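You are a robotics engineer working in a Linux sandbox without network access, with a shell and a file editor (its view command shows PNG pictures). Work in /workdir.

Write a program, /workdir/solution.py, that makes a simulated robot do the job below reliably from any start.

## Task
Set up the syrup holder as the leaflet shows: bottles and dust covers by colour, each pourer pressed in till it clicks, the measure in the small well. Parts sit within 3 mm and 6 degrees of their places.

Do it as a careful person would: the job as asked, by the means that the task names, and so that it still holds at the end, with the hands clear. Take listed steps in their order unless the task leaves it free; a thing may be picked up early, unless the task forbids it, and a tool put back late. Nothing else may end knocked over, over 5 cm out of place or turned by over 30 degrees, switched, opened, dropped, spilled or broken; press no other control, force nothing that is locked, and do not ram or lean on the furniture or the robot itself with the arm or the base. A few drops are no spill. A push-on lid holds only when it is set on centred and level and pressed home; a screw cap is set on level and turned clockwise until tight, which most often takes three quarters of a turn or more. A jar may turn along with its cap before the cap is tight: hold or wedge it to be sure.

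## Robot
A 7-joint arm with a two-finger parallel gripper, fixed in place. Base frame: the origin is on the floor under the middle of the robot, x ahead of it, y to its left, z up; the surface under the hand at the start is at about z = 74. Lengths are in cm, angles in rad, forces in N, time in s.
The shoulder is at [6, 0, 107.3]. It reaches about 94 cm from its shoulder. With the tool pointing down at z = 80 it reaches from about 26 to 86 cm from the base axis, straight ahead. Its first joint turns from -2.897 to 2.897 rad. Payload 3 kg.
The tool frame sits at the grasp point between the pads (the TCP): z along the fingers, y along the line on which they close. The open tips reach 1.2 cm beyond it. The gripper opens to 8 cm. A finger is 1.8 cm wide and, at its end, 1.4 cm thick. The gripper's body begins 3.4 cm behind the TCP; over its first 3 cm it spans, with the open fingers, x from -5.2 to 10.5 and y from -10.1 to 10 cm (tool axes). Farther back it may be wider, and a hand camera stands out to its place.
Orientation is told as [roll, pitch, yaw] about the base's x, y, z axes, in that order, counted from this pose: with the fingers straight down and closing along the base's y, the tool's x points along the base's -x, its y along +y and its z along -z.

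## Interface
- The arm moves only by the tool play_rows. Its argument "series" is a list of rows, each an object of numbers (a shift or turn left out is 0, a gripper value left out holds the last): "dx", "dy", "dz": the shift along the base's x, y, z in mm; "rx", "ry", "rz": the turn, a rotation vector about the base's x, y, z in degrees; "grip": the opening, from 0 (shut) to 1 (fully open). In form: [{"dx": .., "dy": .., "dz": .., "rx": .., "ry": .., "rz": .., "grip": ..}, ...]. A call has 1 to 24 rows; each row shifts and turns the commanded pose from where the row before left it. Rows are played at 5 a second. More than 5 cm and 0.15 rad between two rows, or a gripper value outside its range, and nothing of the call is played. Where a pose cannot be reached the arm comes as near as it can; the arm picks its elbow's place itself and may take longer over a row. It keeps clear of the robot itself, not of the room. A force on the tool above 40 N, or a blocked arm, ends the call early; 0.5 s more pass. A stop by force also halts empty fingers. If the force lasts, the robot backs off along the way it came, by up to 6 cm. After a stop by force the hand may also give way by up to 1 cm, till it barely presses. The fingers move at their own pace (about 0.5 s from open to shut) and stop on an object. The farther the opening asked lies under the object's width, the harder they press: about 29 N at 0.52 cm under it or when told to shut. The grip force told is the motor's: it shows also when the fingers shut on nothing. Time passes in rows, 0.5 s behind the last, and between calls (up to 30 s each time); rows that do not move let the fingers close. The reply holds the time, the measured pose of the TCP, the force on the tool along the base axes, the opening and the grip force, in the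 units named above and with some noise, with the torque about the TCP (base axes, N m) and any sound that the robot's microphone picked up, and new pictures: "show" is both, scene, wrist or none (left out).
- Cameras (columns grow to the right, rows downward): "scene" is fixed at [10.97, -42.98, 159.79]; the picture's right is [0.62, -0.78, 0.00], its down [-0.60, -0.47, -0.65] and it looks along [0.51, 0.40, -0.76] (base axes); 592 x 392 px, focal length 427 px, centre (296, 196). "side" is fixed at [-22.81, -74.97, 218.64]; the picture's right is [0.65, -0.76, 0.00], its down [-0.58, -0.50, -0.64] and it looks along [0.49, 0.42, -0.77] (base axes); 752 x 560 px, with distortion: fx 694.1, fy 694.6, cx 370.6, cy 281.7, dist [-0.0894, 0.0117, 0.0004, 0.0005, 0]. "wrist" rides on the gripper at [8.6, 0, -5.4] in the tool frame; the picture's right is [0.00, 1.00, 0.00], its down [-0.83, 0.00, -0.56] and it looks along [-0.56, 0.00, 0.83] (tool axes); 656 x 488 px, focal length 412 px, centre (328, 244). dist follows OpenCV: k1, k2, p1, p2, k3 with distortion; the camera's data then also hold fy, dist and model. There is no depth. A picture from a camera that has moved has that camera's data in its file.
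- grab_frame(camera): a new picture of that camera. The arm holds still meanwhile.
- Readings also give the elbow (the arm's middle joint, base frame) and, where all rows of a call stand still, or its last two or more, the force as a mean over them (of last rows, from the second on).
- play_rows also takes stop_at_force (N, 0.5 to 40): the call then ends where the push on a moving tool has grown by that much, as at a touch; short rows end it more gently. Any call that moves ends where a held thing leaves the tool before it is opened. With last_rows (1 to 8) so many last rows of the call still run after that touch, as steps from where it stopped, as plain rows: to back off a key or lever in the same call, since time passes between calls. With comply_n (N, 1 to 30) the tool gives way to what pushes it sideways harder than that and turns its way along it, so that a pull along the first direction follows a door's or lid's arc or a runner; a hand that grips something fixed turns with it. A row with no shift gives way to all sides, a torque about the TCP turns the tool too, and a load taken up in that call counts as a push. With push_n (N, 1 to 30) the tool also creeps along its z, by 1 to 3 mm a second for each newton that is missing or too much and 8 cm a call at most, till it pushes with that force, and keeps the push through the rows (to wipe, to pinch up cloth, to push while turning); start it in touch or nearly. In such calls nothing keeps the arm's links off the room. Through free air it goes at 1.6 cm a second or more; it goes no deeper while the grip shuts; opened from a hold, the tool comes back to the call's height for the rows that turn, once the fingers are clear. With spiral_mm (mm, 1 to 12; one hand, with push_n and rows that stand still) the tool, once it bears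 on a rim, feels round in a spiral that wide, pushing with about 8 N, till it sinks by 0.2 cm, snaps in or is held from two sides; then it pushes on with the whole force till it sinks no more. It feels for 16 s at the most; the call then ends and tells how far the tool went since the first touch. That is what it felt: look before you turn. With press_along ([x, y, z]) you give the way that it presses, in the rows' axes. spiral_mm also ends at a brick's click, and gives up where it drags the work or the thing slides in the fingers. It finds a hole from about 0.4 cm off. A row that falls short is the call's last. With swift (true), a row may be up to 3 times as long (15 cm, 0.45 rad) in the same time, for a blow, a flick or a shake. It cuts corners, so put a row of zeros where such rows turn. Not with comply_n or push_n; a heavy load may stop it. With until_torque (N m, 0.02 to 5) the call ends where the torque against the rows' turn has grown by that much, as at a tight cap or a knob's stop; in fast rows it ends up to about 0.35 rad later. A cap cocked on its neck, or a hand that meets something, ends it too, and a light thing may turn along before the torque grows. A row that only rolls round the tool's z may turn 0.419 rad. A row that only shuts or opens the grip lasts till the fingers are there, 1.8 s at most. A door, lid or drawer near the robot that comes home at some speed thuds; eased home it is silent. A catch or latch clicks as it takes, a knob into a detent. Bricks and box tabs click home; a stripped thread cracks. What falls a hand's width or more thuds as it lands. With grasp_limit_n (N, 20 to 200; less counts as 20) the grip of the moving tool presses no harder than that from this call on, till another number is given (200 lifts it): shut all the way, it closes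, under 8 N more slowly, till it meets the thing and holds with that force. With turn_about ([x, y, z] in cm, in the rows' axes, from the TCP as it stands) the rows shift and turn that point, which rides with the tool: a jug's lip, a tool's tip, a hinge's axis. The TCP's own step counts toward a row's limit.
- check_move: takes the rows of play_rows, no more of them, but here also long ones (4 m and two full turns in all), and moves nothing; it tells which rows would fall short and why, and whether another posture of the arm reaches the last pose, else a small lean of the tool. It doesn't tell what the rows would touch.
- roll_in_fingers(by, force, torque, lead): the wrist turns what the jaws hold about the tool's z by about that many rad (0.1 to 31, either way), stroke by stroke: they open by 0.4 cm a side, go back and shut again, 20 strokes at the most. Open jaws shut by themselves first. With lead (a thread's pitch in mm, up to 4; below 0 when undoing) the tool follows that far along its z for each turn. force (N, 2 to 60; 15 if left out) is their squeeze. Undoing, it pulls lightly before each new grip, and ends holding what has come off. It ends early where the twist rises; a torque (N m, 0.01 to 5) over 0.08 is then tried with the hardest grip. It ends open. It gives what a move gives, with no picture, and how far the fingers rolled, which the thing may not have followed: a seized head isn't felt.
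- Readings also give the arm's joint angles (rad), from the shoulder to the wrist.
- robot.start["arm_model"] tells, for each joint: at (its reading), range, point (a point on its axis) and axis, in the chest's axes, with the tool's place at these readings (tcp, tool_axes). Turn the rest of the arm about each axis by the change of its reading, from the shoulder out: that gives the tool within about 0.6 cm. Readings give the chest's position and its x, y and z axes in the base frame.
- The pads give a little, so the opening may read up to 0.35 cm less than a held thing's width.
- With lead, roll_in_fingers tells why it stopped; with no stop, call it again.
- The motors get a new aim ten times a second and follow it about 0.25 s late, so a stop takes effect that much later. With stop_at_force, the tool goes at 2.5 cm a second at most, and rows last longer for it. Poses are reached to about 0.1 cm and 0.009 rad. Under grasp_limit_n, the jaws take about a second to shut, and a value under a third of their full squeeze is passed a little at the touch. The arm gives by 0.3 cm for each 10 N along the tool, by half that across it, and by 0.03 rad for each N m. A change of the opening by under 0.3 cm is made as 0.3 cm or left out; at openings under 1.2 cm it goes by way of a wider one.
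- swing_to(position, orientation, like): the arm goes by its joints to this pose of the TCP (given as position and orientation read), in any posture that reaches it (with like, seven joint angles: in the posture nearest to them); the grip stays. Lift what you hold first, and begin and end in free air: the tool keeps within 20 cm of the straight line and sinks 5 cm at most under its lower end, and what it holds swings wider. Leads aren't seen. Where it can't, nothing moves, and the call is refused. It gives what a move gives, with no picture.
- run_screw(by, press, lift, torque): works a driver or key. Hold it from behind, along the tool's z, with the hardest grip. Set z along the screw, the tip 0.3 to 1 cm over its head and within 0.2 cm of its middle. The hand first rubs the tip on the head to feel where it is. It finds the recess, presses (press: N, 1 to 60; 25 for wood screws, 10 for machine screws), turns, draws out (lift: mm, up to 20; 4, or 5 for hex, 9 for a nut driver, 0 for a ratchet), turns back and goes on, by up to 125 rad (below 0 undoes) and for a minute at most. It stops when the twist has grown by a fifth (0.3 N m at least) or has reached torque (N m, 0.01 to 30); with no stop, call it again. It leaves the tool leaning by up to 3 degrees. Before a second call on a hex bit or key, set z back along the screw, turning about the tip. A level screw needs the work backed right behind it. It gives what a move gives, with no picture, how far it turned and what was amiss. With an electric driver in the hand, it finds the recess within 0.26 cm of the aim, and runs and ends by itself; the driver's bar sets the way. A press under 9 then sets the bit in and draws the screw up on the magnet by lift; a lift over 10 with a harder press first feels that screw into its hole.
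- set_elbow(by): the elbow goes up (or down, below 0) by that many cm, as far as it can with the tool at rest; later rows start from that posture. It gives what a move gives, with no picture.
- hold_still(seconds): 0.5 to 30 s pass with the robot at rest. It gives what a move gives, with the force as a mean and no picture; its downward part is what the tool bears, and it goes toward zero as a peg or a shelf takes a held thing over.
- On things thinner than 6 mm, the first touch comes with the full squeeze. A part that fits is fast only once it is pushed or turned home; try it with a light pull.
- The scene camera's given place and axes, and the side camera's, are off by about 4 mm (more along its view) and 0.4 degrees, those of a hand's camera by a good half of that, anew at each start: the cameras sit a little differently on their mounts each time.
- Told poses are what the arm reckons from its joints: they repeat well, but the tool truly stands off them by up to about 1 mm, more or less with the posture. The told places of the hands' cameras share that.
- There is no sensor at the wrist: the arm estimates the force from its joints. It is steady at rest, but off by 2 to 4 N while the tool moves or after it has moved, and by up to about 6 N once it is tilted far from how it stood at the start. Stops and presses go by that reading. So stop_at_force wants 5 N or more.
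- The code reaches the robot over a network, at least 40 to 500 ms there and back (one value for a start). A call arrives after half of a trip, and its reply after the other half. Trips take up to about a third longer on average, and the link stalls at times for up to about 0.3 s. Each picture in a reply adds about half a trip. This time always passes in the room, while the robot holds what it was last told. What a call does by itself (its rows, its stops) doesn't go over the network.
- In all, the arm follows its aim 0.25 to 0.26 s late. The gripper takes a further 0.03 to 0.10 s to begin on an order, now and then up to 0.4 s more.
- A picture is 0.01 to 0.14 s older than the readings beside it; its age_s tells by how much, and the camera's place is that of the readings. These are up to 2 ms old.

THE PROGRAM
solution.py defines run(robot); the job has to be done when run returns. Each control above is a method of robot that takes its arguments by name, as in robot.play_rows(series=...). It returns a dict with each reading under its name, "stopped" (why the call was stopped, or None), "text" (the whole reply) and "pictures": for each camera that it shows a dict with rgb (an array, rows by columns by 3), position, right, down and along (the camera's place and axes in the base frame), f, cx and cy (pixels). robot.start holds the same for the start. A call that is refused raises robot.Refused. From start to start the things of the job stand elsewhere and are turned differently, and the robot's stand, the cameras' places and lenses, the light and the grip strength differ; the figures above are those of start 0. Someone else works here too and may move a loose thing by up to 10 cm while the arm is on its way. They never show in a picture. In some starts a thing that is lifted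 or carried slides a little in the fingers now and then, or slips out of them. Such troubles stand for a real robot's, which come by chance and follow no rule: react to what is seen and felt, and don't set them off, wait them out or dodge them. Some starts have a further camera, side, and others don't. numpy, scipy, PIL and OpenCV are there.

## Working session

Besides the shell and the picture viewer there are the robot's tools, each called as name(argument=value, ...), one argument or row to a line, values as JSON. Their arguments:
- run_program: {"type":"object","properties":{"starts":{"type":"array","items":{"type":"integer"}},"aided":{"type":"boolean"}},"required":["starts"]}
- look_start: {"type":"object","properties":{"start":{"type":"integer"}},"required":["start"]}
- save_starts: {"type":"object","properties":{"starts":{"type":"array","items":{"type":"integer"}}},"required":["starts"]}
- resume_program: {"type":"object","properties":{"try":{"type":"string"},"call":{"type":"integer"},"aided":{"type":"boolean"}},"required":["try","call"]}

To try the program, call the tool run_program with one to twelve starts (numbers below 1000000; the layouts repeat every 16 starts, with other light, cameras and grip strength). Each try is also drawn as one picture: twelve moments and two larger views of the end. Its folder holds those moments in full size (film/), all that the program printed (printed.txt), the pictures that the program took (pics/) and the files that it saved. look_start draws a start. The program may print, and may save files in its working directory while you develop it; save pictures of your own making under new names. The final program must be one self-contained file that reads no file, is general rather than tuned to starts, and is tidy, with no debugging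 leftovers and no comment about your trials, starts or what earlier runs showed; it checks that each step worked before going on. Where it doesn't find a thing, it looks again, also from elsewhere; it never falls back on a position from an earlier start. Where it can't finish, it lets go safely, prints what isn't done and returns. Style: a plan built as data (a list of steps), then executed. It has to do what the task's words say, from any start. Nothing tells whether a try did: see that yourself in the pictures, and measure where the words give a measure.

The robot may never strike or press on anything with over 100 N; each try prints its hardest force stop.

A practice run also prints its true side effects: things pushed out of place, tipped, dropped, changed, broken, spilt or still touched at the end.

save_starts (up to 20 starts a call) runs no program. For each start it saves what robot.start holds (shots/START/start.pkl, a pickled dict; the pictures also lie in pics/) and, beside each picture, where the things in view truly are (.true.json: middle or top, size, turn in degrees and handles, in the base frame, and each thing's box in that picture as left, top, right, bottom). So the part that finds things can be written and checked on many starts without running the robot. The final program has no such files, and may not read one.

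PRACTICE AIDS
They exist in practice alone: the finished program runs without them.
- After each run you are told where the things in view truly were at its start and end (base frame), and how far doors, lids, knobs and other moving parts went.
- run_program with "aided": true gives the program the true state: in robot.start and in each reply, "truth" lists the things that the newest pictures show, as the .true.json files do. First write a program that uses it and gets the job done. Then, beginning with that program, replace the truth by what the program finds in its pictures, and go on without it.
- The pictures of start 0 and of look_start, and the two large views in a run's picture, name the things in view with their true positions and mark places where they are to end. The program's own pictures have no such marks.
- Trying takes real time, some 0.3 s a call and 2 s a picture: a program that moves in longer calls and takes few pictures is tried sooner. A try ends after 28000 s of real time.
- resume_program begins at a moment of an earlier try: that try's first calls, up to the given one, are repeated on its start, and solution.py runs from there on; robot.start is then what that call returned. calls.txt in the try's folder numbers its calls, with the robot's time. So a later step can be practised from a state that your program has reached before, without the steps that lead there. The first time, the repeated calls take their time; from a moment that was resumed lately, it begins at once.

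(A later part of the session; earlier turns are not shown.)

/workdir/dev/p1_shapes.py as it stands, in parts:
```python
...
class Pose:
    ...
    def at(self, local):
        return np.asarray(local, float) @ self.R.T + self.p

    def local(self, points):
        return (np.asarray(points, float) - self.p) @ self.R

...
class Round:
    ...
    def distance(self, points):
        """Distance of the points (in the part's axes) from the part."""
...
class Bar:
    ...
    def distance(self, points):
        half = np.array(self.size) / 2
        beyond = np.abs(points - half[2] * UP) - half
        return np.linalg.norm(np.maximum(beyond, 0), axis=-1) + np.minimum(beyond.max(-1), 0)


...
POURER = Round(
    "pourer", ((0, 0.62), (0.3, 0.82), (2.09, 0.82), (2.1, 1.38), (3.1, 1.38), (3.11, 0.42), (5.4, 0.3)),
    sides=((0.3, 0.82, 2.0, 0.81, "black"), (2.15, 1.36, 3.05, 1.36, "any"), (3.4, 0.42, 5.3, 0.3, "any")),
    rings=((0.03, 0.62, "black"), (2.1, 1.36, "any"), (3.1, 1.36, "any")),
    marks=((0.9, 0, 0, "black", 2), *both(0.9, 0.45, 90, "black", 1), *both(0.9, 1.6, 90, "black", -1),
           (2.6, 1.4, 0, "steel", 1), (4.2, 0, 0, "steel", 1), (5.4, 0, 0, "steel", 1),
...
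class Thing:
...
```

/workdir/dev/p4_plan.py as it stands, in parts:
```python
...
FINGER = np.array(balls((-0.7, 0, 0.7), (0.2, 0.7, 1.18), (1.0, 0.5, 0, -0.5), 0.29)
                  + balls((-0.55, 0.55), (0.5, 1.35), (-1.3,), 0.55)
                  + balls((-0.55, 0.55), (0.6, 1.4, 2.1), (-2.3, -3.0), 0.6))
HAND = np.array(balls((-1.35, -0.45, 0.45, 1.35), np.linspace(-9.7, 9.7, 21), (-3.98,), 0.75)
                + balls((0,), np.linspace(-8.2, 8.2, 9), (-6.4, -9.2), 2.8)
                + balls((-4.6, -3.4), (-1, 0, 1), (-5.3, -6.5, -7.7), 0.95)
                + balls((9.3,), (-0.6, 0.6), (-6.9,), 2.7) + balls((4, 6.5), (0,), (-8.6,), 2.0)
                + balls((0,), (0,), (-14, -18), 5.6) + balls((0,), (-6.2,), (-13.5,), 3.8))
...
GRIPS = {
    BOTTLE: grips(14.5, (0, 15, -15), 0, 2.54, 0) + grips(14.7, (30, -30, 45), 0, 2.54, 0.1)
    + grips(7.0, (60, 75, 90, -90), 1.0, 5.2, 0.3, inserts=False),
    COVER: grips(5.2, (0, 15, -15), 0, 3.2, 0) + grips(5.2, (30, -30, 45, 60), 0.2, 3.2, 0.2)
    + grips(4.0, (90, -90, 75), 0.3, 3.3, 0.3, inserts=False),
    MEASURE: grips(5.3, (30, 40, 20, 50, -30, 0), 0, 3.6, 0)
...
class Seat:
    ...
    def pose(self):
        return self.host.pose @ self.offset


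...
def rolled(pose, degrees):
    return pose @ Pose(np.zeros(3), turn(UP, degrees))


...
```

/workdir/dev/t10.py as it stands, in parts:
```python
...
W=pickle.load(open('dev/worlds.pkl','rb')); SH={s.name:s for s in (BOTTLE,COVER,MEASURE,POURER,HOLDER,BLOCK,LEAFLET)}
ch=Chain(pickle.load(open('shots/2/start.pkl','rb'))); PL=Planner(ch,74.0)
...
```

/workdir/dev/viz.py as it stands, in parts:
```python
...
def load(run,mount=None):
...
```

```bash
cd /workdir; cat dev/p3_arm.py; cat dev/p4_plan.py; cat dev/x_survey.py
```

```text
# --------------------------------------------------------------------- arm

class Setback(Exception):
    """A step did not go as planned."""


class Chain:
    """The arm's kinematics, for many postures at once."""

    def __init__(self, start):
        model = start["arm_model"]
        chest = Pose(np.array(start["chest position"], float), np.array(start["chest axes"], float).T)
        self.at = np.array(model["at"])
        self.low, self.high = np.array(model["range"]).T
        self.points = chest.at(model["point"])
        self.axes = unit(model["axis"]) @ chest.R.T
        self.tool = chest @ Pose(np.array(model["tcp"]), np.array(model["tool_axes"]).T)

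    def forward(self, joints):
        """The tool's place and axes, and a point and the axis of each joint."""
        spin, shift = np.tile(np.eye(3), (len(joints), 1, 1)), np.zeros((len(joints), 3))
        points, axes = np.zeros((2, len(joints), 7, 3))
        for j in range(7):
            points[:, j], axes[:, j] = spin @ self.points[j] + shift, spin @ self.axes[j]
            step = Rotation.from_rotvec((joints[:, j, None] - self.at[j]) * axes[:, j]).as_matrix()
            spin = step @ spin
            shift = (step @ (shift - points[:, j])[..., None])[..., 0] + points[:, j]
        return spin @ self.tool.p + shift, spin @ self.tool.R, points, axes

    def yaw(self, pose):
        """The bearing that the camera faces, wound the way that the wrist can turn."""
        middle = bearing(pose.p - self.points[0]) - np.degrees(self.low[6] + self.high[6]) / 2
        return middle + wrap(bearing(pose.R[:, 1]) - 90 - middle)

    def solve(self, poses):
        """Joint angles for the poses, and how far (rad) each posture is from a limit."""
        places, frames = np.array([pose.p for pose in poses]), np.array([pose.R for pose in poses])
        joints = np.tile([0, 0.3, 0, 1.6, 0, 1.3, 0], (len(poses), 1))
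        joints[:, 0] = [np.radians(bearing(pose.p - self.points[0])) for pose in poses]
        joints[:, 6] = joints[:, 0] - np.radians([self.yaw(pose) for pose in poses])
        ease = np.array([1, 1, 0.3, 1, 1, 1, 1])
        for _ in range(25):
            place, frame, points, axes = self.forward(joints)
            error = np.hstack([(places - place) / 30, rotvec(frames @ frame.transpose(0, 2, 1))])
            effect = np.concatenate([np.cross(axes, place[:, None] - points) / 30, axes], 2) * ease[:, None]
            normal = effect.transpose(0, 2, 1) @ effect + 2e-3 * np.eye(6)
            step = ease * (effect @ np.linalg.solve(normal, error[..., None]))[..., 0]
            step /= np.maximum(np.abs(step).max(1, keepdims=True) / 0.5, 1)
            joints = np.clip(joints + step, self.low, self.high)
        leeway = np.minimum(joints - self.low - [0, 0, 0, 0.3, 0, 0, 0], self.high - joints).min(1)
        return joints, np.where(np.linalg.norm(error, axis=1) < 0.004, leeway, -1)

    def blend(self, start, end, share):
        """A pose on the straight way between two others."""
        yaws = self.yaw(start), self.yaw(end)
        first, last = (Pose(pose.p, turn(UP, -yaw) @ pose.R) for pose, yaw in zip((start, end), yaws))
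        between = first.towards(last, share)
        return Pose(between.p, turn(UP, yaws[0] + share * (yaws[1] - yaws[0])) @ between.R)

    def leg(self, start, end, stride, spin=7.5):
        """Poses from start to end, up to stride cm and spin degrees apart, closer at the ends."""
        halfway = self.blend(start, end, 0.5)
        turned = sum(np.degrees(np.linalg.norm(rotvec(halfway.R @ pose.R.T))) for pose in (start, end))
        count = int(np.ceil(max(np.linalg.norm(end.p - start.p) / stride, turned / spin, 0.1))) + 2
        pace = np.minimum(np.minimum(np.arange(count) + 1, count - np.arange(count)) / 3, 1)
        return [self.blend(start, end, share) for share in np.cumsum(pace) / pace.sum()]


class Arm:
    """Moves the robot and keeps its last readings."""

    def __init__(self, robot):
        self.robot = robot
        self.chain = Chain(robot.start)
        self.reading = robot.start

    @property
    def pose(self):
        spin = Rotation.from_euler("xyz", self.reading["orientation"]).as_matrix()
        return Pose(np.array(self.reading["position"], float), spin @ FINGERS_DOWN)

    @property
    def opening(self):
        return self.reading["gripper_width"]

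    def play(self, rows, **options):
        """Plays the rows; returns why they were stopped, if they were."""
        for first in range(0, len(rows), 24):
            try:
                self.reading = self.robot.play_rows(series=rows[first:first + 24], **options)
            except self.robot.Refused as refusal:
                raise Setback(f"a move was refused: {refusal}") from refusal
            if self.reading["stopped"]:
                return self.reading["stopped"]
        return None

    def follow(self, corners, stride=4.0, **options):
        """Goes straight from corner to corner; returns why it stopped, if it did."""
        poses = [self.pose]
        for corner in corners:
            poses += self.chain.leg(poses[-1], corner, stride)
        steps = [np.r_[10 * (b.p - a.p), np.degrees(rotvec(b.R @ a.R.T))] for a, b in zip(poses, poses[1:])]
        return self.play([dict(zip(("dx", "dy", "dz", "rx", "ry", "rz"), step.tolist())) for step in steps],
                         **options)

    def swing(self, pose):
        """Goes by the joints, high over the table, to the pose with the elbow up."""
        angles = Rotation.from_matrix(pose.R @ FINGERS_DOWN).as_euler("xyz")
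        try:
            self.reading = self.robot.swing_to(position=pose.p.tolist(), orientation=angles.tolist(),
                                               like=self.chain.solve([pose])[0][0].tolist())
        except self.robot.Refused:
            return self.follow([pose])
        return self.reading["stopped"]

    def open_to(self, width):
        self.play([{"grip": float(np.clip(width / 8, 0, 1))}])

    def picture(self):
        return self.robot.grab_frame(camera="wrist")["pictures"]["wrist"]
# ---------------------------------------------------------------- planning

def balls(xs, ys, zs, radius):
    return [(x, y, z, radius) for x, y, z in product(xs, ys, zs)]


# Balls (x, y, z, radius) in the tool's axes that enclose the hand with a little to spare.
FINGER = np.array(balls((-0.7, 0, 0.7), (0.2, 0.7, 1.18), (1.0, 0.5, 0, -0.5), 0.29)
                  + balls((-0.55, 0.55), (0.5, 1.35), (-1.3,), 0.55)
                  + balls((-0.55, 0.55), (0.6, 1.4, 2.1), (-2.3, -3.0), 0.6))
HAND = np.array(balls((-1.35, -0.45, 0.45, 1.35), np.linspace(-9.7, 9.7, 21), (-3.98,), 0.75)
                + balls((0,), np.linspace(-8.2, 8.2, 9), (-6.4, -9.2), 2.8)
                + balls((-4.6, -3.4), (-1, 0, 1), (-5.3, -6.5, -7.7), 0.95)
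                + balls((9.3,), (-0.6, 0.6), (-6.9,), 2.7) + balls((4, 6.5), (0,), (-8.6,), 2.0)
                + balls((0,), (0,), (-14, -18), 5.6) + balls((0,), (-6.2,), (-13.5,), 3.8))
AMPLE = 5.0
STAND_OFF = 7.0


@dataclass(frozen=True, eq=False)
class Grip:
    """A way to hold a part: the tool in the part's axes, the width held, and how little it is liked.

    rolls: the turns about the part's axis that it allows; inserts: whether it can seat the part.
    """
    pose: Pose
    width: float
    cost: float
    inserts: bool = True
    rolls: tuple = tuple(range(0, 360, 10))


def grips(height, slants, back, width, cost, twist=0, **more):
    """Grips at a height on the axis, the tool leant by each slant against it and drawn back."""
    frames = [tool_axes(0, slant) @ turn(UP, twist) for slant in slants]
    return [Grip(Pose(height * UP - back * axes[:, 2], axes), width, cost + 0.03 * rank, **more)
            for rank, axes in enumerate(frames)]


GRIPS = {
    BOTTLE: grips(14.5, (0, 15, -15), 0, 2.54, 0) + grips(14.7, (30, -30, 45), 0, 2.54, 0.1)
    + grips(7.0, (60, 75, 90, -90), 1.0, 5.2, 0.3, inserts=False),
    COVER: grips(5.2, (0, 15, -15), 0, 3.2, 0) + grips(5.2, (30, -30, 45, 60), 0.2, 3.2, 0.2)
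    + grips(4.0, (90, -90, 75), 0.3, 3.3, 0.3, inserts=False),
    MEASURE: grips(5.3, (30, 40, 20, 50, -30, 0), 0, 3.6, 0)
    + grips(3.5, (90, -90, 75, 60), 0.3, 3.6, 0.3, inserts=False),
    POURER: grips(4.5, (0,), 0, 0.8, 0, rolls=(-10, 0, 10, 170, 180, 190))
    + grips(2.9, (50, 55, 60, 45), 0.35, 2.76, 0) + grips(3.5, (45, 55), 0.35, 2.76, 0.2)
    + grips(COLLAR, (90, -90, 75, -75, 105, -105), 0.1, 2.76, 0.1, inserts=False)
    + grips(COLLAR, (90, -90), 2.15, 1.0, 0.3, twist=90, inserts=False)
    + grips(0.9, (90, -90, 105, -105), 0.1, 1.64, 0.3, inserts=False)
    + grips(4.4, (90, -90, 75, -75), 0.2, 0.75, 0.4, inserts=False),
}


@dataclass(frozen=True, eq=False)
class Seat:
    """Where a part goes: its pose in the axes of a host, how deep it enters, and the push it takes."""
    host: Thing
    offset: Pose
    depth: float
    push: float
    any_turn: bool = True

    @property
    def pose(self):
        return self.host.pose @ self.offset


@dataclass(frozen=True, eq=False)
class Grasp:
    grip: Grip
    tool: Pose
    opening: float
    merit: float


def backed(pose, by):
    return pose.shifted(-by * pose.axis)


def rolled(pose, degrees):
    return pose @ Pose(np.zeros(3), turn(UP, degrees))


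class Planner:
    """Chooses grasps, places and ways that the arm reaches and that touch nothing."""

    def __init__(self, chain, table):
        self.chain = chain
        self.table = table

    def room(self, poses, opening, things, load=None, target=None):
        """For each tool pose: the room (cm) round the arm and its load, and how awkward the posture is.

        Room to the table and to the target of a grasp counts manifold, as both are known best.
        """
        joints, leeway = self.chain.solve(poses)
        _, _, points, axes = self.chain.forward(joints)
        finger = FINGER + (0, opening / 2, 0, 0)
        hand = [HAND, finger, finger * (1, -1, 1, 1)]
        if load:
            hand.append(np.pad(load.pose.at(load.shape.skin()), ((0, 0), (0, 1))))
        hand = np.vstack(hand)
        wrist, forearm = points[:, 4], unit(points[:, 3] - points[:, 4])
        links = [(wrist + 4 * axes[:, 5], 7), (wrist - 4 * axes[:, 5], 7), (points[:, 6], 7),
                 (wrist + 12 * forearm, 9), (wrist + 24 * forearm, 9)]
        centres = np.concatenate([np.array([pose.at(hand[:, :3]) for pose in poses]),
                                  np.stack([centre for centre, _ in links], 1)], 1)
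        radii = np.broadcast_to(np.r_[hand[:, 3], [radius for _, radius in links]], centres.shape[:2])
        room = np.minimum((1 if load else 4) * (centres[..., 2] - self.table - radii), AMPLE)
        for thing in things:
            beyond = np.linalg.norm(centres - thing.middle, axis=-1) - thing.shape.span / 2 - radii
            near = beyond < np.maximum(room.min(1, keepdims=True), 0)
            away = (thing.distance(centres[near]) - radii[near]) * (2 if thing is target else 1)
            room[near] = np.minimum(room[near], away)
        awkward = 0.6 * ramp(leeway, 0.35, 0) + 0.15 * np.abs(joints[:, 4]) + 0.02 * np.abs(joints[:, 6] + 0.4)
        return np.where(leeway > 0.05, room.min(1), -AMPLE), awkward

    def merits(self, ways, opening, things, target=None):
        """How good each of several short ways is, up to 2; below 0 where it touches or is out of reach."""
        poses = [pose for way in ways for pose in way]
        room, awkward = (v.reshape(len(ways), -1) for v in self.room(poses, opening, things, target=target))
        room = room.min(1)
        return np.where(room > 0, 1 + np.sqrt(np.clip(room, 0, 1)) - np.minimum(awkward.max(1), 0.9), room)

    def grasp(self, part, grip, things):
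        """The best grasp of the part with this grip; things include the part."""
        from_above = bearing(part.pose.R.T @ UP) - bearing(-grip.pose.axis)
        rolls = [(roll, 0) for roll in grip.rolls]
        if part.tilt > 25:
            rolls = [(from_above + off, abs(off)) for off in range(-30, 31, 10)]
        tools = [(rolled(part.pose, roll) @ grip.pose, off) for roll, off in rolls]
        tools = [(tool, off) for tool, off in tools if tool.axis[2] < -0.45]
        options = [Grasp(grip, part.pose, 0, -AMPLE)]
        for opening in np.minimum(grip.width + np.array([2.0, 1.1, 0.6]), 8):
            if tools and max(option.merit for option in options) < 1.7:
                ways = [[backed(tool, by) for by in (0, 1.5, 3.5, STAND_OFF)] for tool, _ in tools]
                options += [Grasp(grip, tool, opening, merit * (1 - off / 150))
                            for (tool, off), merit in zip(tools, self.merits(ways, opening, things, part))]
        return max(options, key=lambda option: option.merit)

    def placing(self, hold, width, seat, things, near):
        """The best turn about its own axis for a part going to the seat, and its merit.

        hold is the tool in the part's axes; of equal turns, the one closest to the tool pose near wins.
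        """
        turns = np.arange(0, 360, 10) if seat.any_turn else np.zeros(1)
        tools = [rolled(seat.pose, degrees) @ hold for degrees in turns]
        ways = [[tool.shifted(seat.depth * UP), tool, backed(tool, 2), backed(tool, STAND_OFF)] for tool in tools]
        merits = self.merits(ways, min(width + 0.8, 8), things)
        spin = np.array([abs(self.chain.yaw(tool) - self.chain.yaw(near)) for tool in tools])
        best = np.argmax(merits + (merits > 0) * (1 - 0.0005 * spin))
        return turns[best], merits[best]

    def transfer(self, part, seat, things):
        """The best grasp that also brings the part to the seat; its merit covers both ends."""
        others = [thing for thing in things if thing is not part]
        best = Grasp(GRIPS[part.shape][0], part.pose, 0, -AMPLE)
        for grip in GRIPS[part.shape]:
            if (grip.inserts or seat.depth < 2) and best.merit < 1.8 - grip.cost:
                grasp = self.grasp(part, grip, [*others, part])
                if grasp.merit > max(best.merit + grip.cost, 0):
                    hold = part.pose.inverse() @ grasp.tool
                    merit = min(grasp.merit, self.placing(hold, grip.width, seat, others, grasp.tool)[1])
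                    grasp = replace(grasp, merit=max(merit - grip.cost, 0.01) if merit > 0 else merit)
                    best = max(best, grasp, key=lambda option: option.merit)
        return best

    def route(self, start, end, opening, things, wanted, load=None):
        """Corners of a short way that keeps the wanted room: up, across, down."""
        front = -unit((end.p - self.chain.points[0]) * (1, 1, 0))
        options = []
        for first, last, detour in product((0, 2, 5, 9, 14, 20, 28), (0, 2, 5, 9, 14, 20), (0, 9, 18)):
            corners = [start, start.shifted(first * UP), end.shifted(last * UP), end]
            if detour:
                corners.insert(2, corners[2].shifted(detour * front))
            options.append(corners)
        options.sort(key=lambda way: sum(np.linalg.norm(b.p - a.p) for a, b in zip(way, way[1:])))
        ends = []
        for pose, heights in ((start, range(29)), (end, range(21))):
            room, _ = self.room([pose.shifted(h * UP) for h in heights], opening, things, load)
            ends.append(np.where(np.minimum.accumulate(room) > min(room[0], 0) - 0.2, room, -AMPLE))
        best = 0.2, None
        for way in options:
            room = min(ends[0][round(way[1].p[2] - start.p[2])], ends[1][round(way[-2].p[2] - end.p[2])])
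            if room > min(best[0] + 0.5, wanted):
                poses = [pose for a, b in zip(way[1:-2], way[2:-1]) for pose in self.chain.leg(a, b, 2.0, 12)]
                room = min(room, self.room(poses, opening, things, load)[0].min())
                if room > best[0]:
                    best = room, way
                if room >= wanted:
                    break
        if best[1] is None:
            raise Setback("no free way was found")
        return [b for a, b in zip(best[1], best[1][1:]) if b is end or np.linalg.norm(b.p - a.p) > 0]
import pickle
EYE = Pose(np.array([8.6, 0, -5.4]), turn(Y, -34.2))
def viewpoint(target, yaw, lean, distance):
    axes = tool_axes(yaw, lean)
    return Pose(target - axes @ EYE.at(distance * UP), axes)
SURVEY = ((28,0,-20,0,46),(28,-2,-70,0,44),(0,-4,-80,0,40),(0,0,0,0,27),(0,-4,90,0,40),(-28,0,20,0,46),(-28,-2,70,0,44),
   (-20,-14,170,-25,40),(0,-4,170,-25,32),(20,-14,150,-25,40))
def run(robot):
    arm=Arm(robot); n=[0]; pics=[]
    def snap():
        r=robot.grab_frame(camera='wrist'); d=dict(r); d['last']={k:v for k,v in arm.reading.items() if k not in('pictures','truth')}
        pickle.dump(d,open(f'snap{n[0]:03d}.pkl','wb')); n[0]+=1
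        pics.append((r['pictures']['wrist'],arm.pose,arm.opening))
    def go(p):
        q,l=arm.chain.solve([p])
        s=arm.swing(p) if n[0]<=4 else arm.follow([p])
        e=np.linalg.norm(arm.pose.p-p.p)
        print(n[0],p.p.round(),l.round(2),q.round(2),np.round(arm.reading['joint angles'],2),round(e,2),s,file=open('log.txt','a'))
        if s: raise Setback(s)
    arm.follow([Pose(np.r_[arm.pose.p[:2],116],arm.pose.R)])
    side=np.sign(arm.pose.p[1])
    for az in (48,16,-16,-48):
        go(Pose(55*heading(side*az)+118*UP,tool_axes(side*az,-12))); snap()
    wood=table_colour([p[0] for p in pics])
    V=[View(*p,Pose(np.zeros(3)),wood) for p in pics]
    H=find_holder(V,74.0)
    away=bearing(H.pose.R[:,1])
    for x,y,yaw,lean,d in SURVEY:
        p=viewpoint(H.pose.at([x,y,3]),away+yaw,lean,d)
        if arm.chain.solve([p])[1][0]<0.05: print('skip',x,y,yaw); continue
        go(p); snap()
```

```bash
cd /workdir/dev; cat viz.py; cat t8.py; cat t10.py; cat t12.py; cat p.sh; cat t3.py; cat t1.py; ls ../runs | tail -20
```

```text
import pickle,glob,json,time
def draw(view,things,others=(),scale=1):
    im=cv2.resize((np.clip(view.rgb,0,1)*255).astype('u1'),None,fx=scale,fy=scale,interpolation=cv2.INTER_CUBIC)
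    for t in things:
        P,m,o,c=edges(view,t,2,others)
        if not len(P): continue
        for (u,v),oo,cc in zip(view.project(P)[0]*scale,o,c):
            q=cc*np.exp(-(oo/1.5)**2)
            cv2.circle(im,(int(u),int(v)),1 if scale>1 else 0,(0,255,0) if q>0.4 else (0,80,255),-1)
    return im
def crop(view,things,others=(),size=330,span=None):
    t=things[0]; uv,d=view.project(t.middle); span=span or (t.shape.height+4)
    half=int(view.focal*span/2/d); s=size/(2*half)
    im=draw(view,things,others,scale=s); im=np.pad(im,((size,size),(size,size),(0,0)))
    u,v=(np.clip(uv,0,[656,488])*s).astype(int)+size
    return im[v-size//2:v+size//2,u-size//2:u+size//2]
def sheet(ims,f,cols=4):
    ims=list(ims)
    while len(ims)%cols: ims.append(ims[0]*0)
    cv2.imwrite(f,np.vstack([np.hstack(ims[i:i+cols]) for i in range(0,len(ims),cols)])[...,::-1])
def toolpose(r): return Pose(np.array(r['position'],float),Rotation.from_euler('xyz',r['orientation']).as_matrix()@FINGERS_DOWN)
def load(run,mount=None):
    D=[pickle.load(open(f,'rb')) for f in sorted(glob.glob(f'{run}/snap*.pkl'))]
    D=[d for d in D if 'wrist' in d['pictures']]
    wood=table_colour([d['pictures']['wrist'] for d in D[:4]])
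    V=[View(d['pictures']['wrist'],toolpose(d['last']),d['last']['gripper_width'],mount or Pose(np.zeros(3)),wood) for d in D]
    T={}
    for d in D:
        for t in d.get('truth',[]): T[(t['name'],tuple(np.round(t['centre'])))]=t
    return V,list(T.values())
np.set_printoptions(precision=2,suppress=True,linewidth=200)
def loadcal(k):
    run,mp,mR,hp,hR=pickle.load(open('/workdir/dev/cal.pkl','rb'))[k]
    V,T=load(run,Pose(mp,mR)); return V,T,Thing(HOLDER,Pose(hp,hR))
import sys
for f in ('p1_shapes.py','p2_vision.py','viz.py'): exec(open('/workdir/dev/'+f).read())
ims=[];W={}
for k in map(int,sys.argv[1:]) if sys.argv[1:] else range(16):
    V,T,H=loadcal(k); t1=time.time()
    H=H.placed(Pose(np.r_[H.pose.p[:2],74],H.pose.R))
    g=level_grid(np.zeros(3),50,0.5).reshape(-1,3); ground=H.pose.at(g[(g[:,1]>-38)&(g[:,1]<30)])
    B=find_block(V,H.pose.at([0,-8,0]),[H]); L=find_leaflet(V,H); O=[H,B,L]
    for shape,key,cols in ((BOTTLE,'syrup',COLOURS),(COVER,'dust',COLOURS),(MEASURE,'thimble',['copper'])):
        for c in cols:
            tc=[t['centre'] for t in T if t['name'].startswith(c+' '+key)][0]
            O.append(Thing(shape,Pose(np.r_[tc[:2],74.0]),c))
    Fm=find_parts(MEASURE,'copper',V,ground,False,O[:-1])
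    tp=[t for t in T if t['name']=='steel pourer']
    up=[]
    for x,_ in BLOCK.holes:
        g=Thing(POURER,Pose(B.pose.at([x,0,0.5]))); f=refine(g,nearest_views(V,g.middle),O,0.3); up.append(f)
    F=find_parts(POURER,'',V,ground,True,O,14)
    def d(f):
        t=min(tp,key=lambda t:gap(f.pose.at(3.8*UP),t['centre'])); e=gap(f.pose.at(3.8*UP),t['centre'])
        return f"{f.match*100:.0f}/{e*10:.0f}/{f.tilt:.0f}:{t['tilt']}" if e<1.5 else f"x{f.match*100:.0f}"
    print(k,'M',[round(f.match,2) for f in Fm[:2]],'up',' '.join(d(f) for f in up),'|',' '.join(d(f) for f in F[:7]),round(time.time()-t1,1))
    good=[f for f in up+F if d(f)[0]!='x']; keep=[]
    for f in good:
        if all(gap(f.middle,o.middle)>1.5 for o in keep): keep.append(f)
    W[k]=[(t.shape.name,t.colour,t.pose.p,t.pose.R) for t in O+keep]
    for f in keep:
        if k%4==1: ims+=[crop(v,[f],O,size=200,span=10) for v in nearest_views(V,f.middle,2)]
sheet(ims,'v/a.png',8); pickle.dump(W,open('dev/worlds.pkl','wb'))
import sys
for f in ('p1_shapes.py','p2_vision.py','p3_arm.py','p4_plan.py','viz.py'): exec(open('/workdir/dev/'+f).read())
W=pickle.load(open('dev/worlds.pkl','rb')); SH={s.name:s for s in (BOTTLE,COVER,MEASURE,POURER,HOLDER,BLOCK,LEAFLET)}
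ch=Chain(pickle.load(open('shots/2/start.pkl','rb'))); PL=Planner(ch,74.0)
def d(g): return f'{g.merit:.1f}#{[x for v in GRIPS.values() for i,x in enumerate(range(len(v))) if v[i] is g.grip][0]}'
for k in map(int,sys.argv[1:]) if sys.argv[1:] else range(16):
    O=[Thing(SH[n],Pose(p,R),c) for n,c,p,R in W[k]]; H=O[0]; t0=time.time()
    P=[t for t in O if t.shape is POURER]; P.sort(key=lambda t:-match(t,[]) if 0 else 0); O=[t for t in O if t not in P[4:]]; P=P[:4]
    out=[str(k)]
    def seat(i,z,dep): return Seat(H,Pose(np.array([HOLDER.holes[i][0],0,z])),dep,8)
    free=[]
    for p in P:
        g=max((PL.grasp(p,gr,O) for gr in GRIPS[POURER]),key=lambda g:g.merit-g.grip.cost*(g.merit>0)); free.append(d(g))
    for i,b in enumerate([t for t in O if t.shape is BOTTLE]):
        out.append(d(PL.transfer(b,seat(i,0.8,4.2),O))); b.pose=seat(i,0.8,4.2).pose
    out.append('|')
    G=[PL.transfer(p,seat(i,14.7,3),O) for i,p in enumerate(P)]
    for i,p in enumerate(P): out.append(('U' if p.tilt<10 else '')+d(G[i])+('' if G[i].merit>1 else '>'+free[i]))
    for i,p in enumerate(P): p.pose=seat(i,14.7,3).pose
    out.append('|')
    for i,b in enumerate([t for t in O if t.shape is COVER]):
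        out.append(d(PL.transfer(b,seat(i,15.8,7.5),O))); b.pose=seat(i,15.8,7.5).pose
    out.append(d(PL.transfer([t for t in O if t.shape is MEASURE][0],seat(4,0.8,4.2),O)))
    print(' '.join(out).replace('#0','').replace('-5.0','no'),round(time.time()-t0))
exec(open('dev/t10.py').read().split('for k in map')[0])
O=[Thing(SH[n],Pose(p,R),c) for n,c,p,R in W[8]]
p=[t for t in O if t.shape is POURER][0]; print(p.pose.p,p.pose.R)
for gi in (0,5):
  g=GRIPS[POURER][gi]; tool=rolled(p.pose,180*(gi==0))@g.pose
  for t in O:
    r=PL.room([backed(tool,b) for b in (0,1.5,3.5,7)],g.width+2,[t],target=p)[0]
    if r.min()<0.5: print(gi,t.name,t is p,r)
#!/bin/bash
# print a run's log compactly
d=$(ls -d /workdir/runs/*/ | tail -1); [ -n "$1" ] && d=$(ls -d /workdir/runs/$1*/)
sed 's/wrist_force/F/; s/joint angles/q/; s/orientation/o/; s/position/p/; s/gripper_width/w/; s/grasp_force/g/; s/the force on the tool changed by as much as was asked.*/force/' $d/printed.txt | cut -c1-${2:-330}
for f in ('p1_shapes.py','p2_vision.py','viz.py'): exec(open('/workdir/dev/'+f).read())
RUNS=sorted(glob.glob('/workdir/runs/012*'))+sorted(glob.glob('/workdir/runs/011*'))
out={}
for k,run in enumerate(RUNS):
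    V,T=load(run); t0=time.time()
    H=find_holder(V[:4],74.0)
    m,H2=calibrate(H,V)
    out[k]=(run,m.p,m.R,H2.pose.p,H2.pose.R)
    errs=[]
    for t in T:
        if 'dust' in t['name']:
            c=Thing(COVER,Pose(np.r_[t['centre'][:2],74.0]),t['name'].split()[0])
            f=refine(c,nearest_views(V,c.middle),[H2])
            errs.append((f.pose.p-c.pose.p)[:2])
    errs=np.array(errs)
    print(k,H2.pose.p,round(bearing(H2.pose.R[:,0]),1),round(H.match,2),round(H2.match,2),m.p,np.degrees(rotvec(m.R)),'cover err',errs.mean(0),np.abs(errs).max().round(2),round(time.time()-t0,1))
pickle.dump(out,open('/workdir/dev/cal.pkl','wb'))
import sys
for f in ('p1_shapes.py','p2_vision.py','viz.py'): exec(open('/workdir/dev/'+f).read())
for k in map(int,sys.argv[1:]) if sys.argv[1:] else range(16):
    V,T,H=loadcal(k); t1=time.time()
    H=H.placed(Pose(np.r_[H.pose.p[:2],74],H.pose.R))
    g=level_grid(np.zeros(3),50,0.5).reshape(-1,3); ground=H.pose.at(g[(g[:,1]>-38)&(g[:,1]<30)])
    B=find_block(V,H.pose.at([0,-8,0]),[H]); L=find_leaflet(V,H)
    out=[f'{k} B{B.match:.2f} L{L.match:.2f}',str(H.pose.local(L.pose.at([0,-14.85,0]))[:2].round(1)),str(round(wrap(bearing(L.pose.R[:,0])-bearing(H.pose.R[:,0]))))]
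    for shape,key,cols in ((BOTTLE,'syrup',COLOURS),(COVER,'dust',COLOURS),(MEASURE,'thimble',['copper'])):
        out.append('|')
        for c in cols:
            F=find_parts(shape,c,V,ground,False,[H,B,L])
            tc=[t['centre'] for t in T if t['name'].startswith(c+' '+key)][0]
            good=[f for f in F if gap(f.middle,tc)<1]; bad=[f for f in F if gap(f.middle,tc)>=1]
            out.append((f'{good[0].match*100:.0f}/{gap(good[0].middle,tc)*10:.0f}' if good else 'MISS')+(f'(x{bad[0].match*100:.0f} {H.pose.local(bad[0].pose.p)[:2].round()})' if bad and bad[0].match>0.24 else ''))
    print(' '.join(out),round(time.time()-t1,1))
010_start1
010_start17
010_start4
010_start8
011_start232
011_start233
011_start234
011_start235
011_start236
011_start237
011_start238
011_start239
012_start224
012_start225
012_start226
012_start227
012_start228
012_start229
012_start230
012_start231
```

View /workdir/start0/pics/000_scene.png

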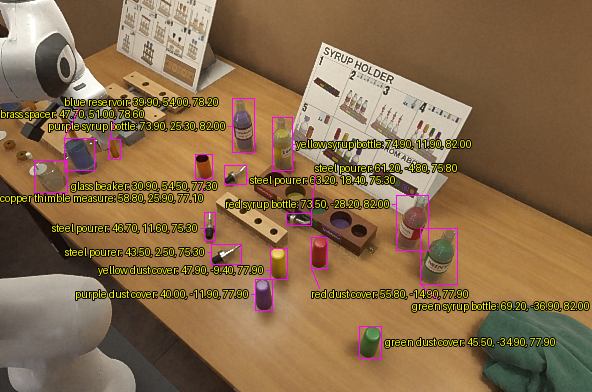

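```bash
cd /workdir; python3 dev/t12.py; cat > dev/t12b.py <<'E'
exec(open('dev/t10.py').read().split('for k in map')[0])
O=[Thing(SH[n],Pose(p,R),c) for n,c,p,R in W[8]]
p=[t for t in O if t.shape is POURER][0]
g=GRIPS[POURER][0]; tool=rolled(p.pose,180)@g.pose
op=g.width+2
finger = FINGER + (0, op / 2, 0, 0)
hand=np.vstack([HAND, finger, finger * (1, -1, 1, 1)])
d=p.distance(tool.at(hand[:,:3]))-hand[:,3]
for i in np.argsort(d)[:4]: print(hand[i],d[i],p.pose.local(tool.at(hand[i,:3])))
E
python3 dev/t12b.py
```

```text
[57.57 16.2  74.5 ] [[ 0.17  0.99  0.  ]
 [-0.99  0.17 -0.  ]
 [-0.   -0.    1.  ]]
0 pourer True [-0.17  1.97  2.15  5.  ]
5 holder False [-5. -5. -5. -5.]
5 pourer block False [-5. -5. -5. -5.]
5 leaflet False [-5. -5. -5. -5.]
5 red bottle False [-5. -5. -5. -5.]
5 yellow bottle False [-5. -5. -5. -5.]
5 green bottle False [-5. -5. -5. -5.]
5 purple bottle False [-5. -5. -5. -5.]
5 red dust cover False [-5. -5. -5. -5.]
5 yellow dust cover False [-5. -5. -5. -5.]
5 green dust cover False [-5. -5. -5. -5.]
5 purple dust cover False [-5. -5. -5. -5.]
5 copper measure False [-5. -5. -5. -5.]
5 pourer True [-5. -5. -5. -5.]
5 pourer False [-5. -5. -5. -5.]
5 pourer False [-5. -5. -5. -5.]
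5 pourer False [-5. -5. -5. -5.]
[ 0.45  0.   -3.98  0.75] 0.1340598560574915 [ 0.45 -0.    8.48]
[0.   1.6  1.   0.29] 0.1665084884205391 [ 0.  -1.6  3.5]
[ 0.   -1.6   1.    0.29] 0.16650848842053928 [0.  1.6 3.5]
[0.7  1.6  1.   0.29] 0.2524640280662411 [ 0.7 -1.6  3.5]
```

```bash
cd /workdir; cat > dev/t12b.py <<'E'
exec(open('dev/t10.py').read().split('for k in map')[0])
print(ch.tool.local(ch.points)); print(ch.axes@ch.tool.R); print(ch.low,ch.high)
E
python3 dev/t12b.py; cat dev/base0.py | head -40; cat runs/007_start1/printed.txt | head -5 | cut -c1-600; ls runs/007_start1 runs/012_start224 | head -60
```

```text
[[ 28.9  -33.67  -1.27]
 [ 28.9  -33.67  -1.27]
 [ 34.95 -40.74 -31.47]
 [ 29.81 -34.76 -33.9 ]
 [  5.73  -6.68 -20.71]
 [  5.73  -6.68 -20.71]
 [ -0.    -0.   -10.  ]]
[[ 0.   -0.   -1.  ]
 [ 0.76  0.65  0.  ]
 [ 0.19 -0.22 -0.96]
 [ 0.76  0.65 -0.  ]
 [-0.55  0.65  0.53]
 [ 0.76  0.65  0.  ]
 [-0.   -0.    1.  ]]
[-2.86 -1.73 -2.86  0.1  -2.86 -0.58 -3.65] [2.86 1.73 2.86 3.04 2.86 3.12 2.08]
import numpy as np, pickle, time
from scipy.spatial.transform import Rotation as Rot
R0=np.diag([-1.,1,-1])
def pose(r): return np.array(r['position'],float), Rot.from_euler('xyz',r['orientation']).as_matrix()@R0
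def ori(yaw=0,pitch=0,roll=0): return Rot.from_euler('xyz',[roll,pitch,yaw],degrees=True).as_matrix()@R0
class A:
    def __init__(s,robot): s.r=robot; s.last=robot.start; s.n=0
    def move(s,p,R=None,grip=None,step=4.5,**kw):
        p0,Ra=pose(s.last); R=Ra if R is None else R
        d=np.array(p,float)-p0; w=Rot.from_matrix(R@Ra.T).as_rotvec()
        n=int(max(1,np.ceil(np.linalg.norm(d)/step),np.ceil(np.linalg.norm(w)/0.14)))
        row=dict(zip(('dx','dy','dz','rx','ry','rz'),map(float,np.r_[d*10,np.degrees(w)]/n)))
        if grip is not None: row['grip']=grip
        while n>0:
            s.last=s.r.play_rows(series=[row]*min(n,24),**kw); n-=24
            if s.last['stopped']: print('STOP',s.last['stopped']); break
        return s.last
    def grip(s,g,**kw):
        s.last=s.r.play_rows(series=[{'grip':g}],**kw); return s.last
    def snap(s,cam='wrist'):
        r=s.r.grab_frame(camera=cam)
        d=dict(r); d['last']={k:v for k,v in s.last.items() if k!='pictures'}
        pickle.dump(d,open(f'snap{s.n:03d}.pkl','wb')); s.n+=1
        return r
    def look(s,target,dist,R):
        ax=R@np.array([-0.5625,0,0.8268]); cam=np.array(target)-dist*ax
        s.move(cam-R@np.array([8.6,0,-5.4]),R); return s.snap()
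def show(tag,r):
    t=r['text'].split('\n')
    print(tag,'|',' | '.join(l for l in t if not l.startswith(('chest','elbow','joints allow'))))
def tru(r,name):
    print('   TRUE',[(t['name'],t['centre'],t['yaw'],t['tilt']) for t in r.get('truth',[]) if name in t['name']])
s | clock: 64.1 | position: [60.26, 29.69, 102.99] | orientation: [0.002, 0.0, 0.0] | wrist_force: [-1.2, -0.4, -0.9] | torque: [0.0, -0.28, -0.22] | gripper_width: 3.14 | grasp_force: 25.1 | joint angles: [0.229, 0.258, 0.293, 1.852, -0.084, 1.045, 0.557]
[60.28, 29.62, 101.02] [-0.4, 0.4, 0.7] None None
[60.11, 29.75, 99.99] [-0.3, -0.1, 0.2] None None
[60.23, 29.69, 99.5] [-0.7, -0.4, 0.5] None None
[60.24, 29.7, 99.22] [-1.5, -0.7, 4.7] None None
runs/007_start1:
calls.txt
film
film.png
pics
printed.txt
snap000.pkl
snap001.pkl
snap002.pkl
snap003.pkl
snap004.pkl
snap005.pkl
snap006.pkl
snap007.pkl
snap008.pkl
snap009.pkl
snap010.pkl
solution.py

runs/012_start224:
calls.txt
film
film.png
log.txt
pics
printed.txt
snap000.pkl
snap001.pkl
snap002.pkl
snap003.pkl
snap004.pkl
snap005.pkl
snap006.pkl
snap007.pkl
snap008.pkl
snap009.pkl
snap010.pkl
snap011.pkl
snap012.pkl
snap013.pkl
solution.py
```

```bash
cd /workdir; ls runs/012_start224/pics | head; cat runs/012_start224/pics/$(ls runs/012_start224/pics | grep json | head -1); head -8 runs/012_start224/calls.txt | cut -c1-200; df -h . | tail -1; du -sh runs; grep -h -i -E "heard|stop" runs/00[5-7]*/printed.txt | cut -c1-420 | head -20
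```

```text
000_scene.json
000_scene.png
000_side.json
000_side.png
000_wrist.json
000_wrist.png
003_wrist.json
003_wrist.png
006_wrist.json
006_wrist.png
{"position": [32.5, -75.91, 142.82], "right": [0.9578, -0.2876, 0.0], "down": [-0.174, -0.5793, -0.7963], "along": [0.229, 0.7627, -0.6049], "f": 440.7, "cx": 296.0, "cy": 196.0, "age_s": 0.11}1 2.0 s play_rows
2 4.3 s swing_to
3 4.4 s grab_frame
4 6.2 s swing_to
5 6.3 s grab_frame
6 8.9 s swing_to
7 9.0 s grab_frame
8 10.8 s swing_to
/dev/vda        252G  2.2G   80G   3% /
612M	runs
STOP stopped in row 2: the held thing left the tool; the commanded pose is now the measured one
lift | clock: 8.9 | position: [60.18, 29.4, 96.98] | orientation: [0.002, 0.0, 0.0] | wrist_force: [-1.0, 0.3, -0.9] | torque: [-0.02, -0.28, -0.13] | gripper_width: 0.0 | grasp_force: 22.2 | joint angles: [0.279, 0.318, 0.234, 1.925, -0.091, 0.908, 0.557] | stopped in row 2: the held thing left the tool; the commanded pose is now the measured one
STOP stopped in row 8: the force on the tool changed by as much as was asked; the commanded pose now lies on the row's line, as far along as the tool got
ins | clock: 38.8 | position: [60.18, 29.75, 91.42] | orientation: [0.012, -1.103, -0.013] | wrist_force: [-0.8, 1.3, -1.3] | torque: [0.01, -0.21, -0.37] | gripper_width: 2.66 | grasp_force: 28.3 | joint angles: [-1.347, -1.234, 1.829, 2.377, -0.278, -0.476, 1.564] | stopped in row 8: the force on the tool changed by as much as was asked; the commanded pose now lies on the row's line, as far along as the tool got
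STOP stopped in row 3: the force on the tool changed by as much as was asked; the commanded pose now lies on the row's line, as far along as the tool got
ins | clock: 42.2 | position: [60.17, 29.7, 90.94] | orientation: [0.007, -1.101, -0.009] | wrist_force: [-1.1, 1.0, -0.1] | torque: [0.24, -0.24, -0.33] | gripper_width: 2.66 | grasp_force: 28.1 | joint angles: [-1.351, -1.243, 1.84, 2.375, -0.267, -0.478, 1.562] | heard: snap | stopped in row 3: the force on the tool changed by as much as was asked; the commanded pose now lies on the row's line, as far along as the
STOP stopped in row 5: the force on the tool changed by as much as was asked; the commanded pose now lies on the row's line, as far along as the tool got
cover | clock: 67.7 | position: [60.25, 29.66, 99.18] | orientation: [0.002, 0.0, 0.0] | wrist_force: [-0.2, -0.5, 0.0] | torque: [0.01, -0.19, 0.13] | gripper_width: 3.14 | grasp_force: 24.7 | joint angles: [0.234, 0.298, 0.286, 1.895, -0.099, 0.96, 0.567] | stopped in row 5: the force on the tool changed by as much as was asked; the commanded pose now lies on the row's line, as far along as the tool got
STOP stopped in row 4: the force on the tool changed by as much as was asked; the commanded pose now lies on the row's line, as far along as the tool got
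down | clock: 107.2 | position: [66.75, -1.83, 92.04] | orientation: [-0.002, 0.004, 0.0] | wrist_force: [-1.4, -0.3, -2.8] | torque: [-0.01, -0.27, -0.13] | gripper_width: 2.62 | grasp_force: 25.6 | joint angles: [-0.026, 0.363, -0.003, 1.986, 0.0, 0.794, -0.03] | stopped in row 4: the force on the tool changed by as much as was asked; the commanded pose now lies on the row's line, as far along as the tool got
STOP stopped in row 2: the force on the tool changed by as much as was asked; the commanded pose now lies on the row's line, as far along as the tool got
down | clock: 127.9 | position: [66.69, -1.79, 89.15] | orientation: [0.01, -0.007, -0.009] | wrist_force: [-1.4, 3.5, 0.1] | torque: [0.42, -0.11, -0.17] | gripper_width: 2.46 | grasp_force: 27.7 | joint angles: [-0.033, 0.408, 0.002, 2.007, 0.014, 0.719, -0.033] | stopped in row 2: the force on the tool changed by as much as was asked; the commanded pose now lies on the row's line, as far along as the tool got
```

```bash
cd /workdir; python3 - <<'E'
import pickle,glob,json
import numpy as np
for f in sorted(glob.glob('shots/*/start.pkl'),key=lambda s:int(s.split('/')[1]))[::3]:
    s=pickle.load(open(f,'rb')); d=f.rsplit('/',1)[0]
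    T=[t for g in glob.glob(d+'/pics/*scene*.true.json') for t in (lambda j: j if isinstance(j,list) else j.get('things',j))(json.load(open(g)))]
    print(d,s['position'],s['chest position'],[t['centre'][2] for t in T if 'dust' in t['name']][:2])
print(T[0])
E
```

```text
shots/0 [36.91, 31.5, 100.74] [-0.0, 0.0, 107.29] [77.9, 77.9]
shots/3 [32.64, 35.91, 99.17] [-0.0, 0.01, 107.3] [77.9, 77.9]
shots/6 [41.82, 0.0, 105.44] [-0.01, -0.01, 107.29] [77.9, 77.9]
shots/9 [36.75, -31.65, 106.2] [-0.01, -0.0, 107.3] [77.9, 77.9]
shots/12 [42.68, 6.48, 105.61] [0.01, -0.01, 107.28] [77.9, 77.9]
shots/15 [7.33, -49.88, 107.77] [0.02, 0.01, 107.3] [77.9, 77.9]
shots/102 [17.59, 33.76, 108.45] [-0.01, -0.0, 107.3] [77.9, 77.9]
shots/105 [46.41, -9.38, 105.66] [0.02, 0.01, 107.3] [77.9, 77.9]
shots/108 [42.78, 22.58, 108.33] [0.0, 0.02, 107.31] [77.9, 77.9]
shots/111 [36.96, -31.39, 105.3] [0.01, 0.0, 107.28] [77.9, 77.9]
shots/114 [43.8, 33.47, 106.39] [0.01, -0.0, 107.29] [77.9, 77.9]
shots/117 [45.21, 30.42, 99.28] [-0.02, 0.01, 107.3] [77.9, 77.9]
{'name': 'red syrup bottle', 'centre': [86.5, -9.6, 82.0], 'size': [5.2, 5.2, 16.0], 'yaw': -10.0, 'tilt': 0, 'foot_top_z': [74.0, 90.0], 'box': [449, 212, 490, 289]}
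```

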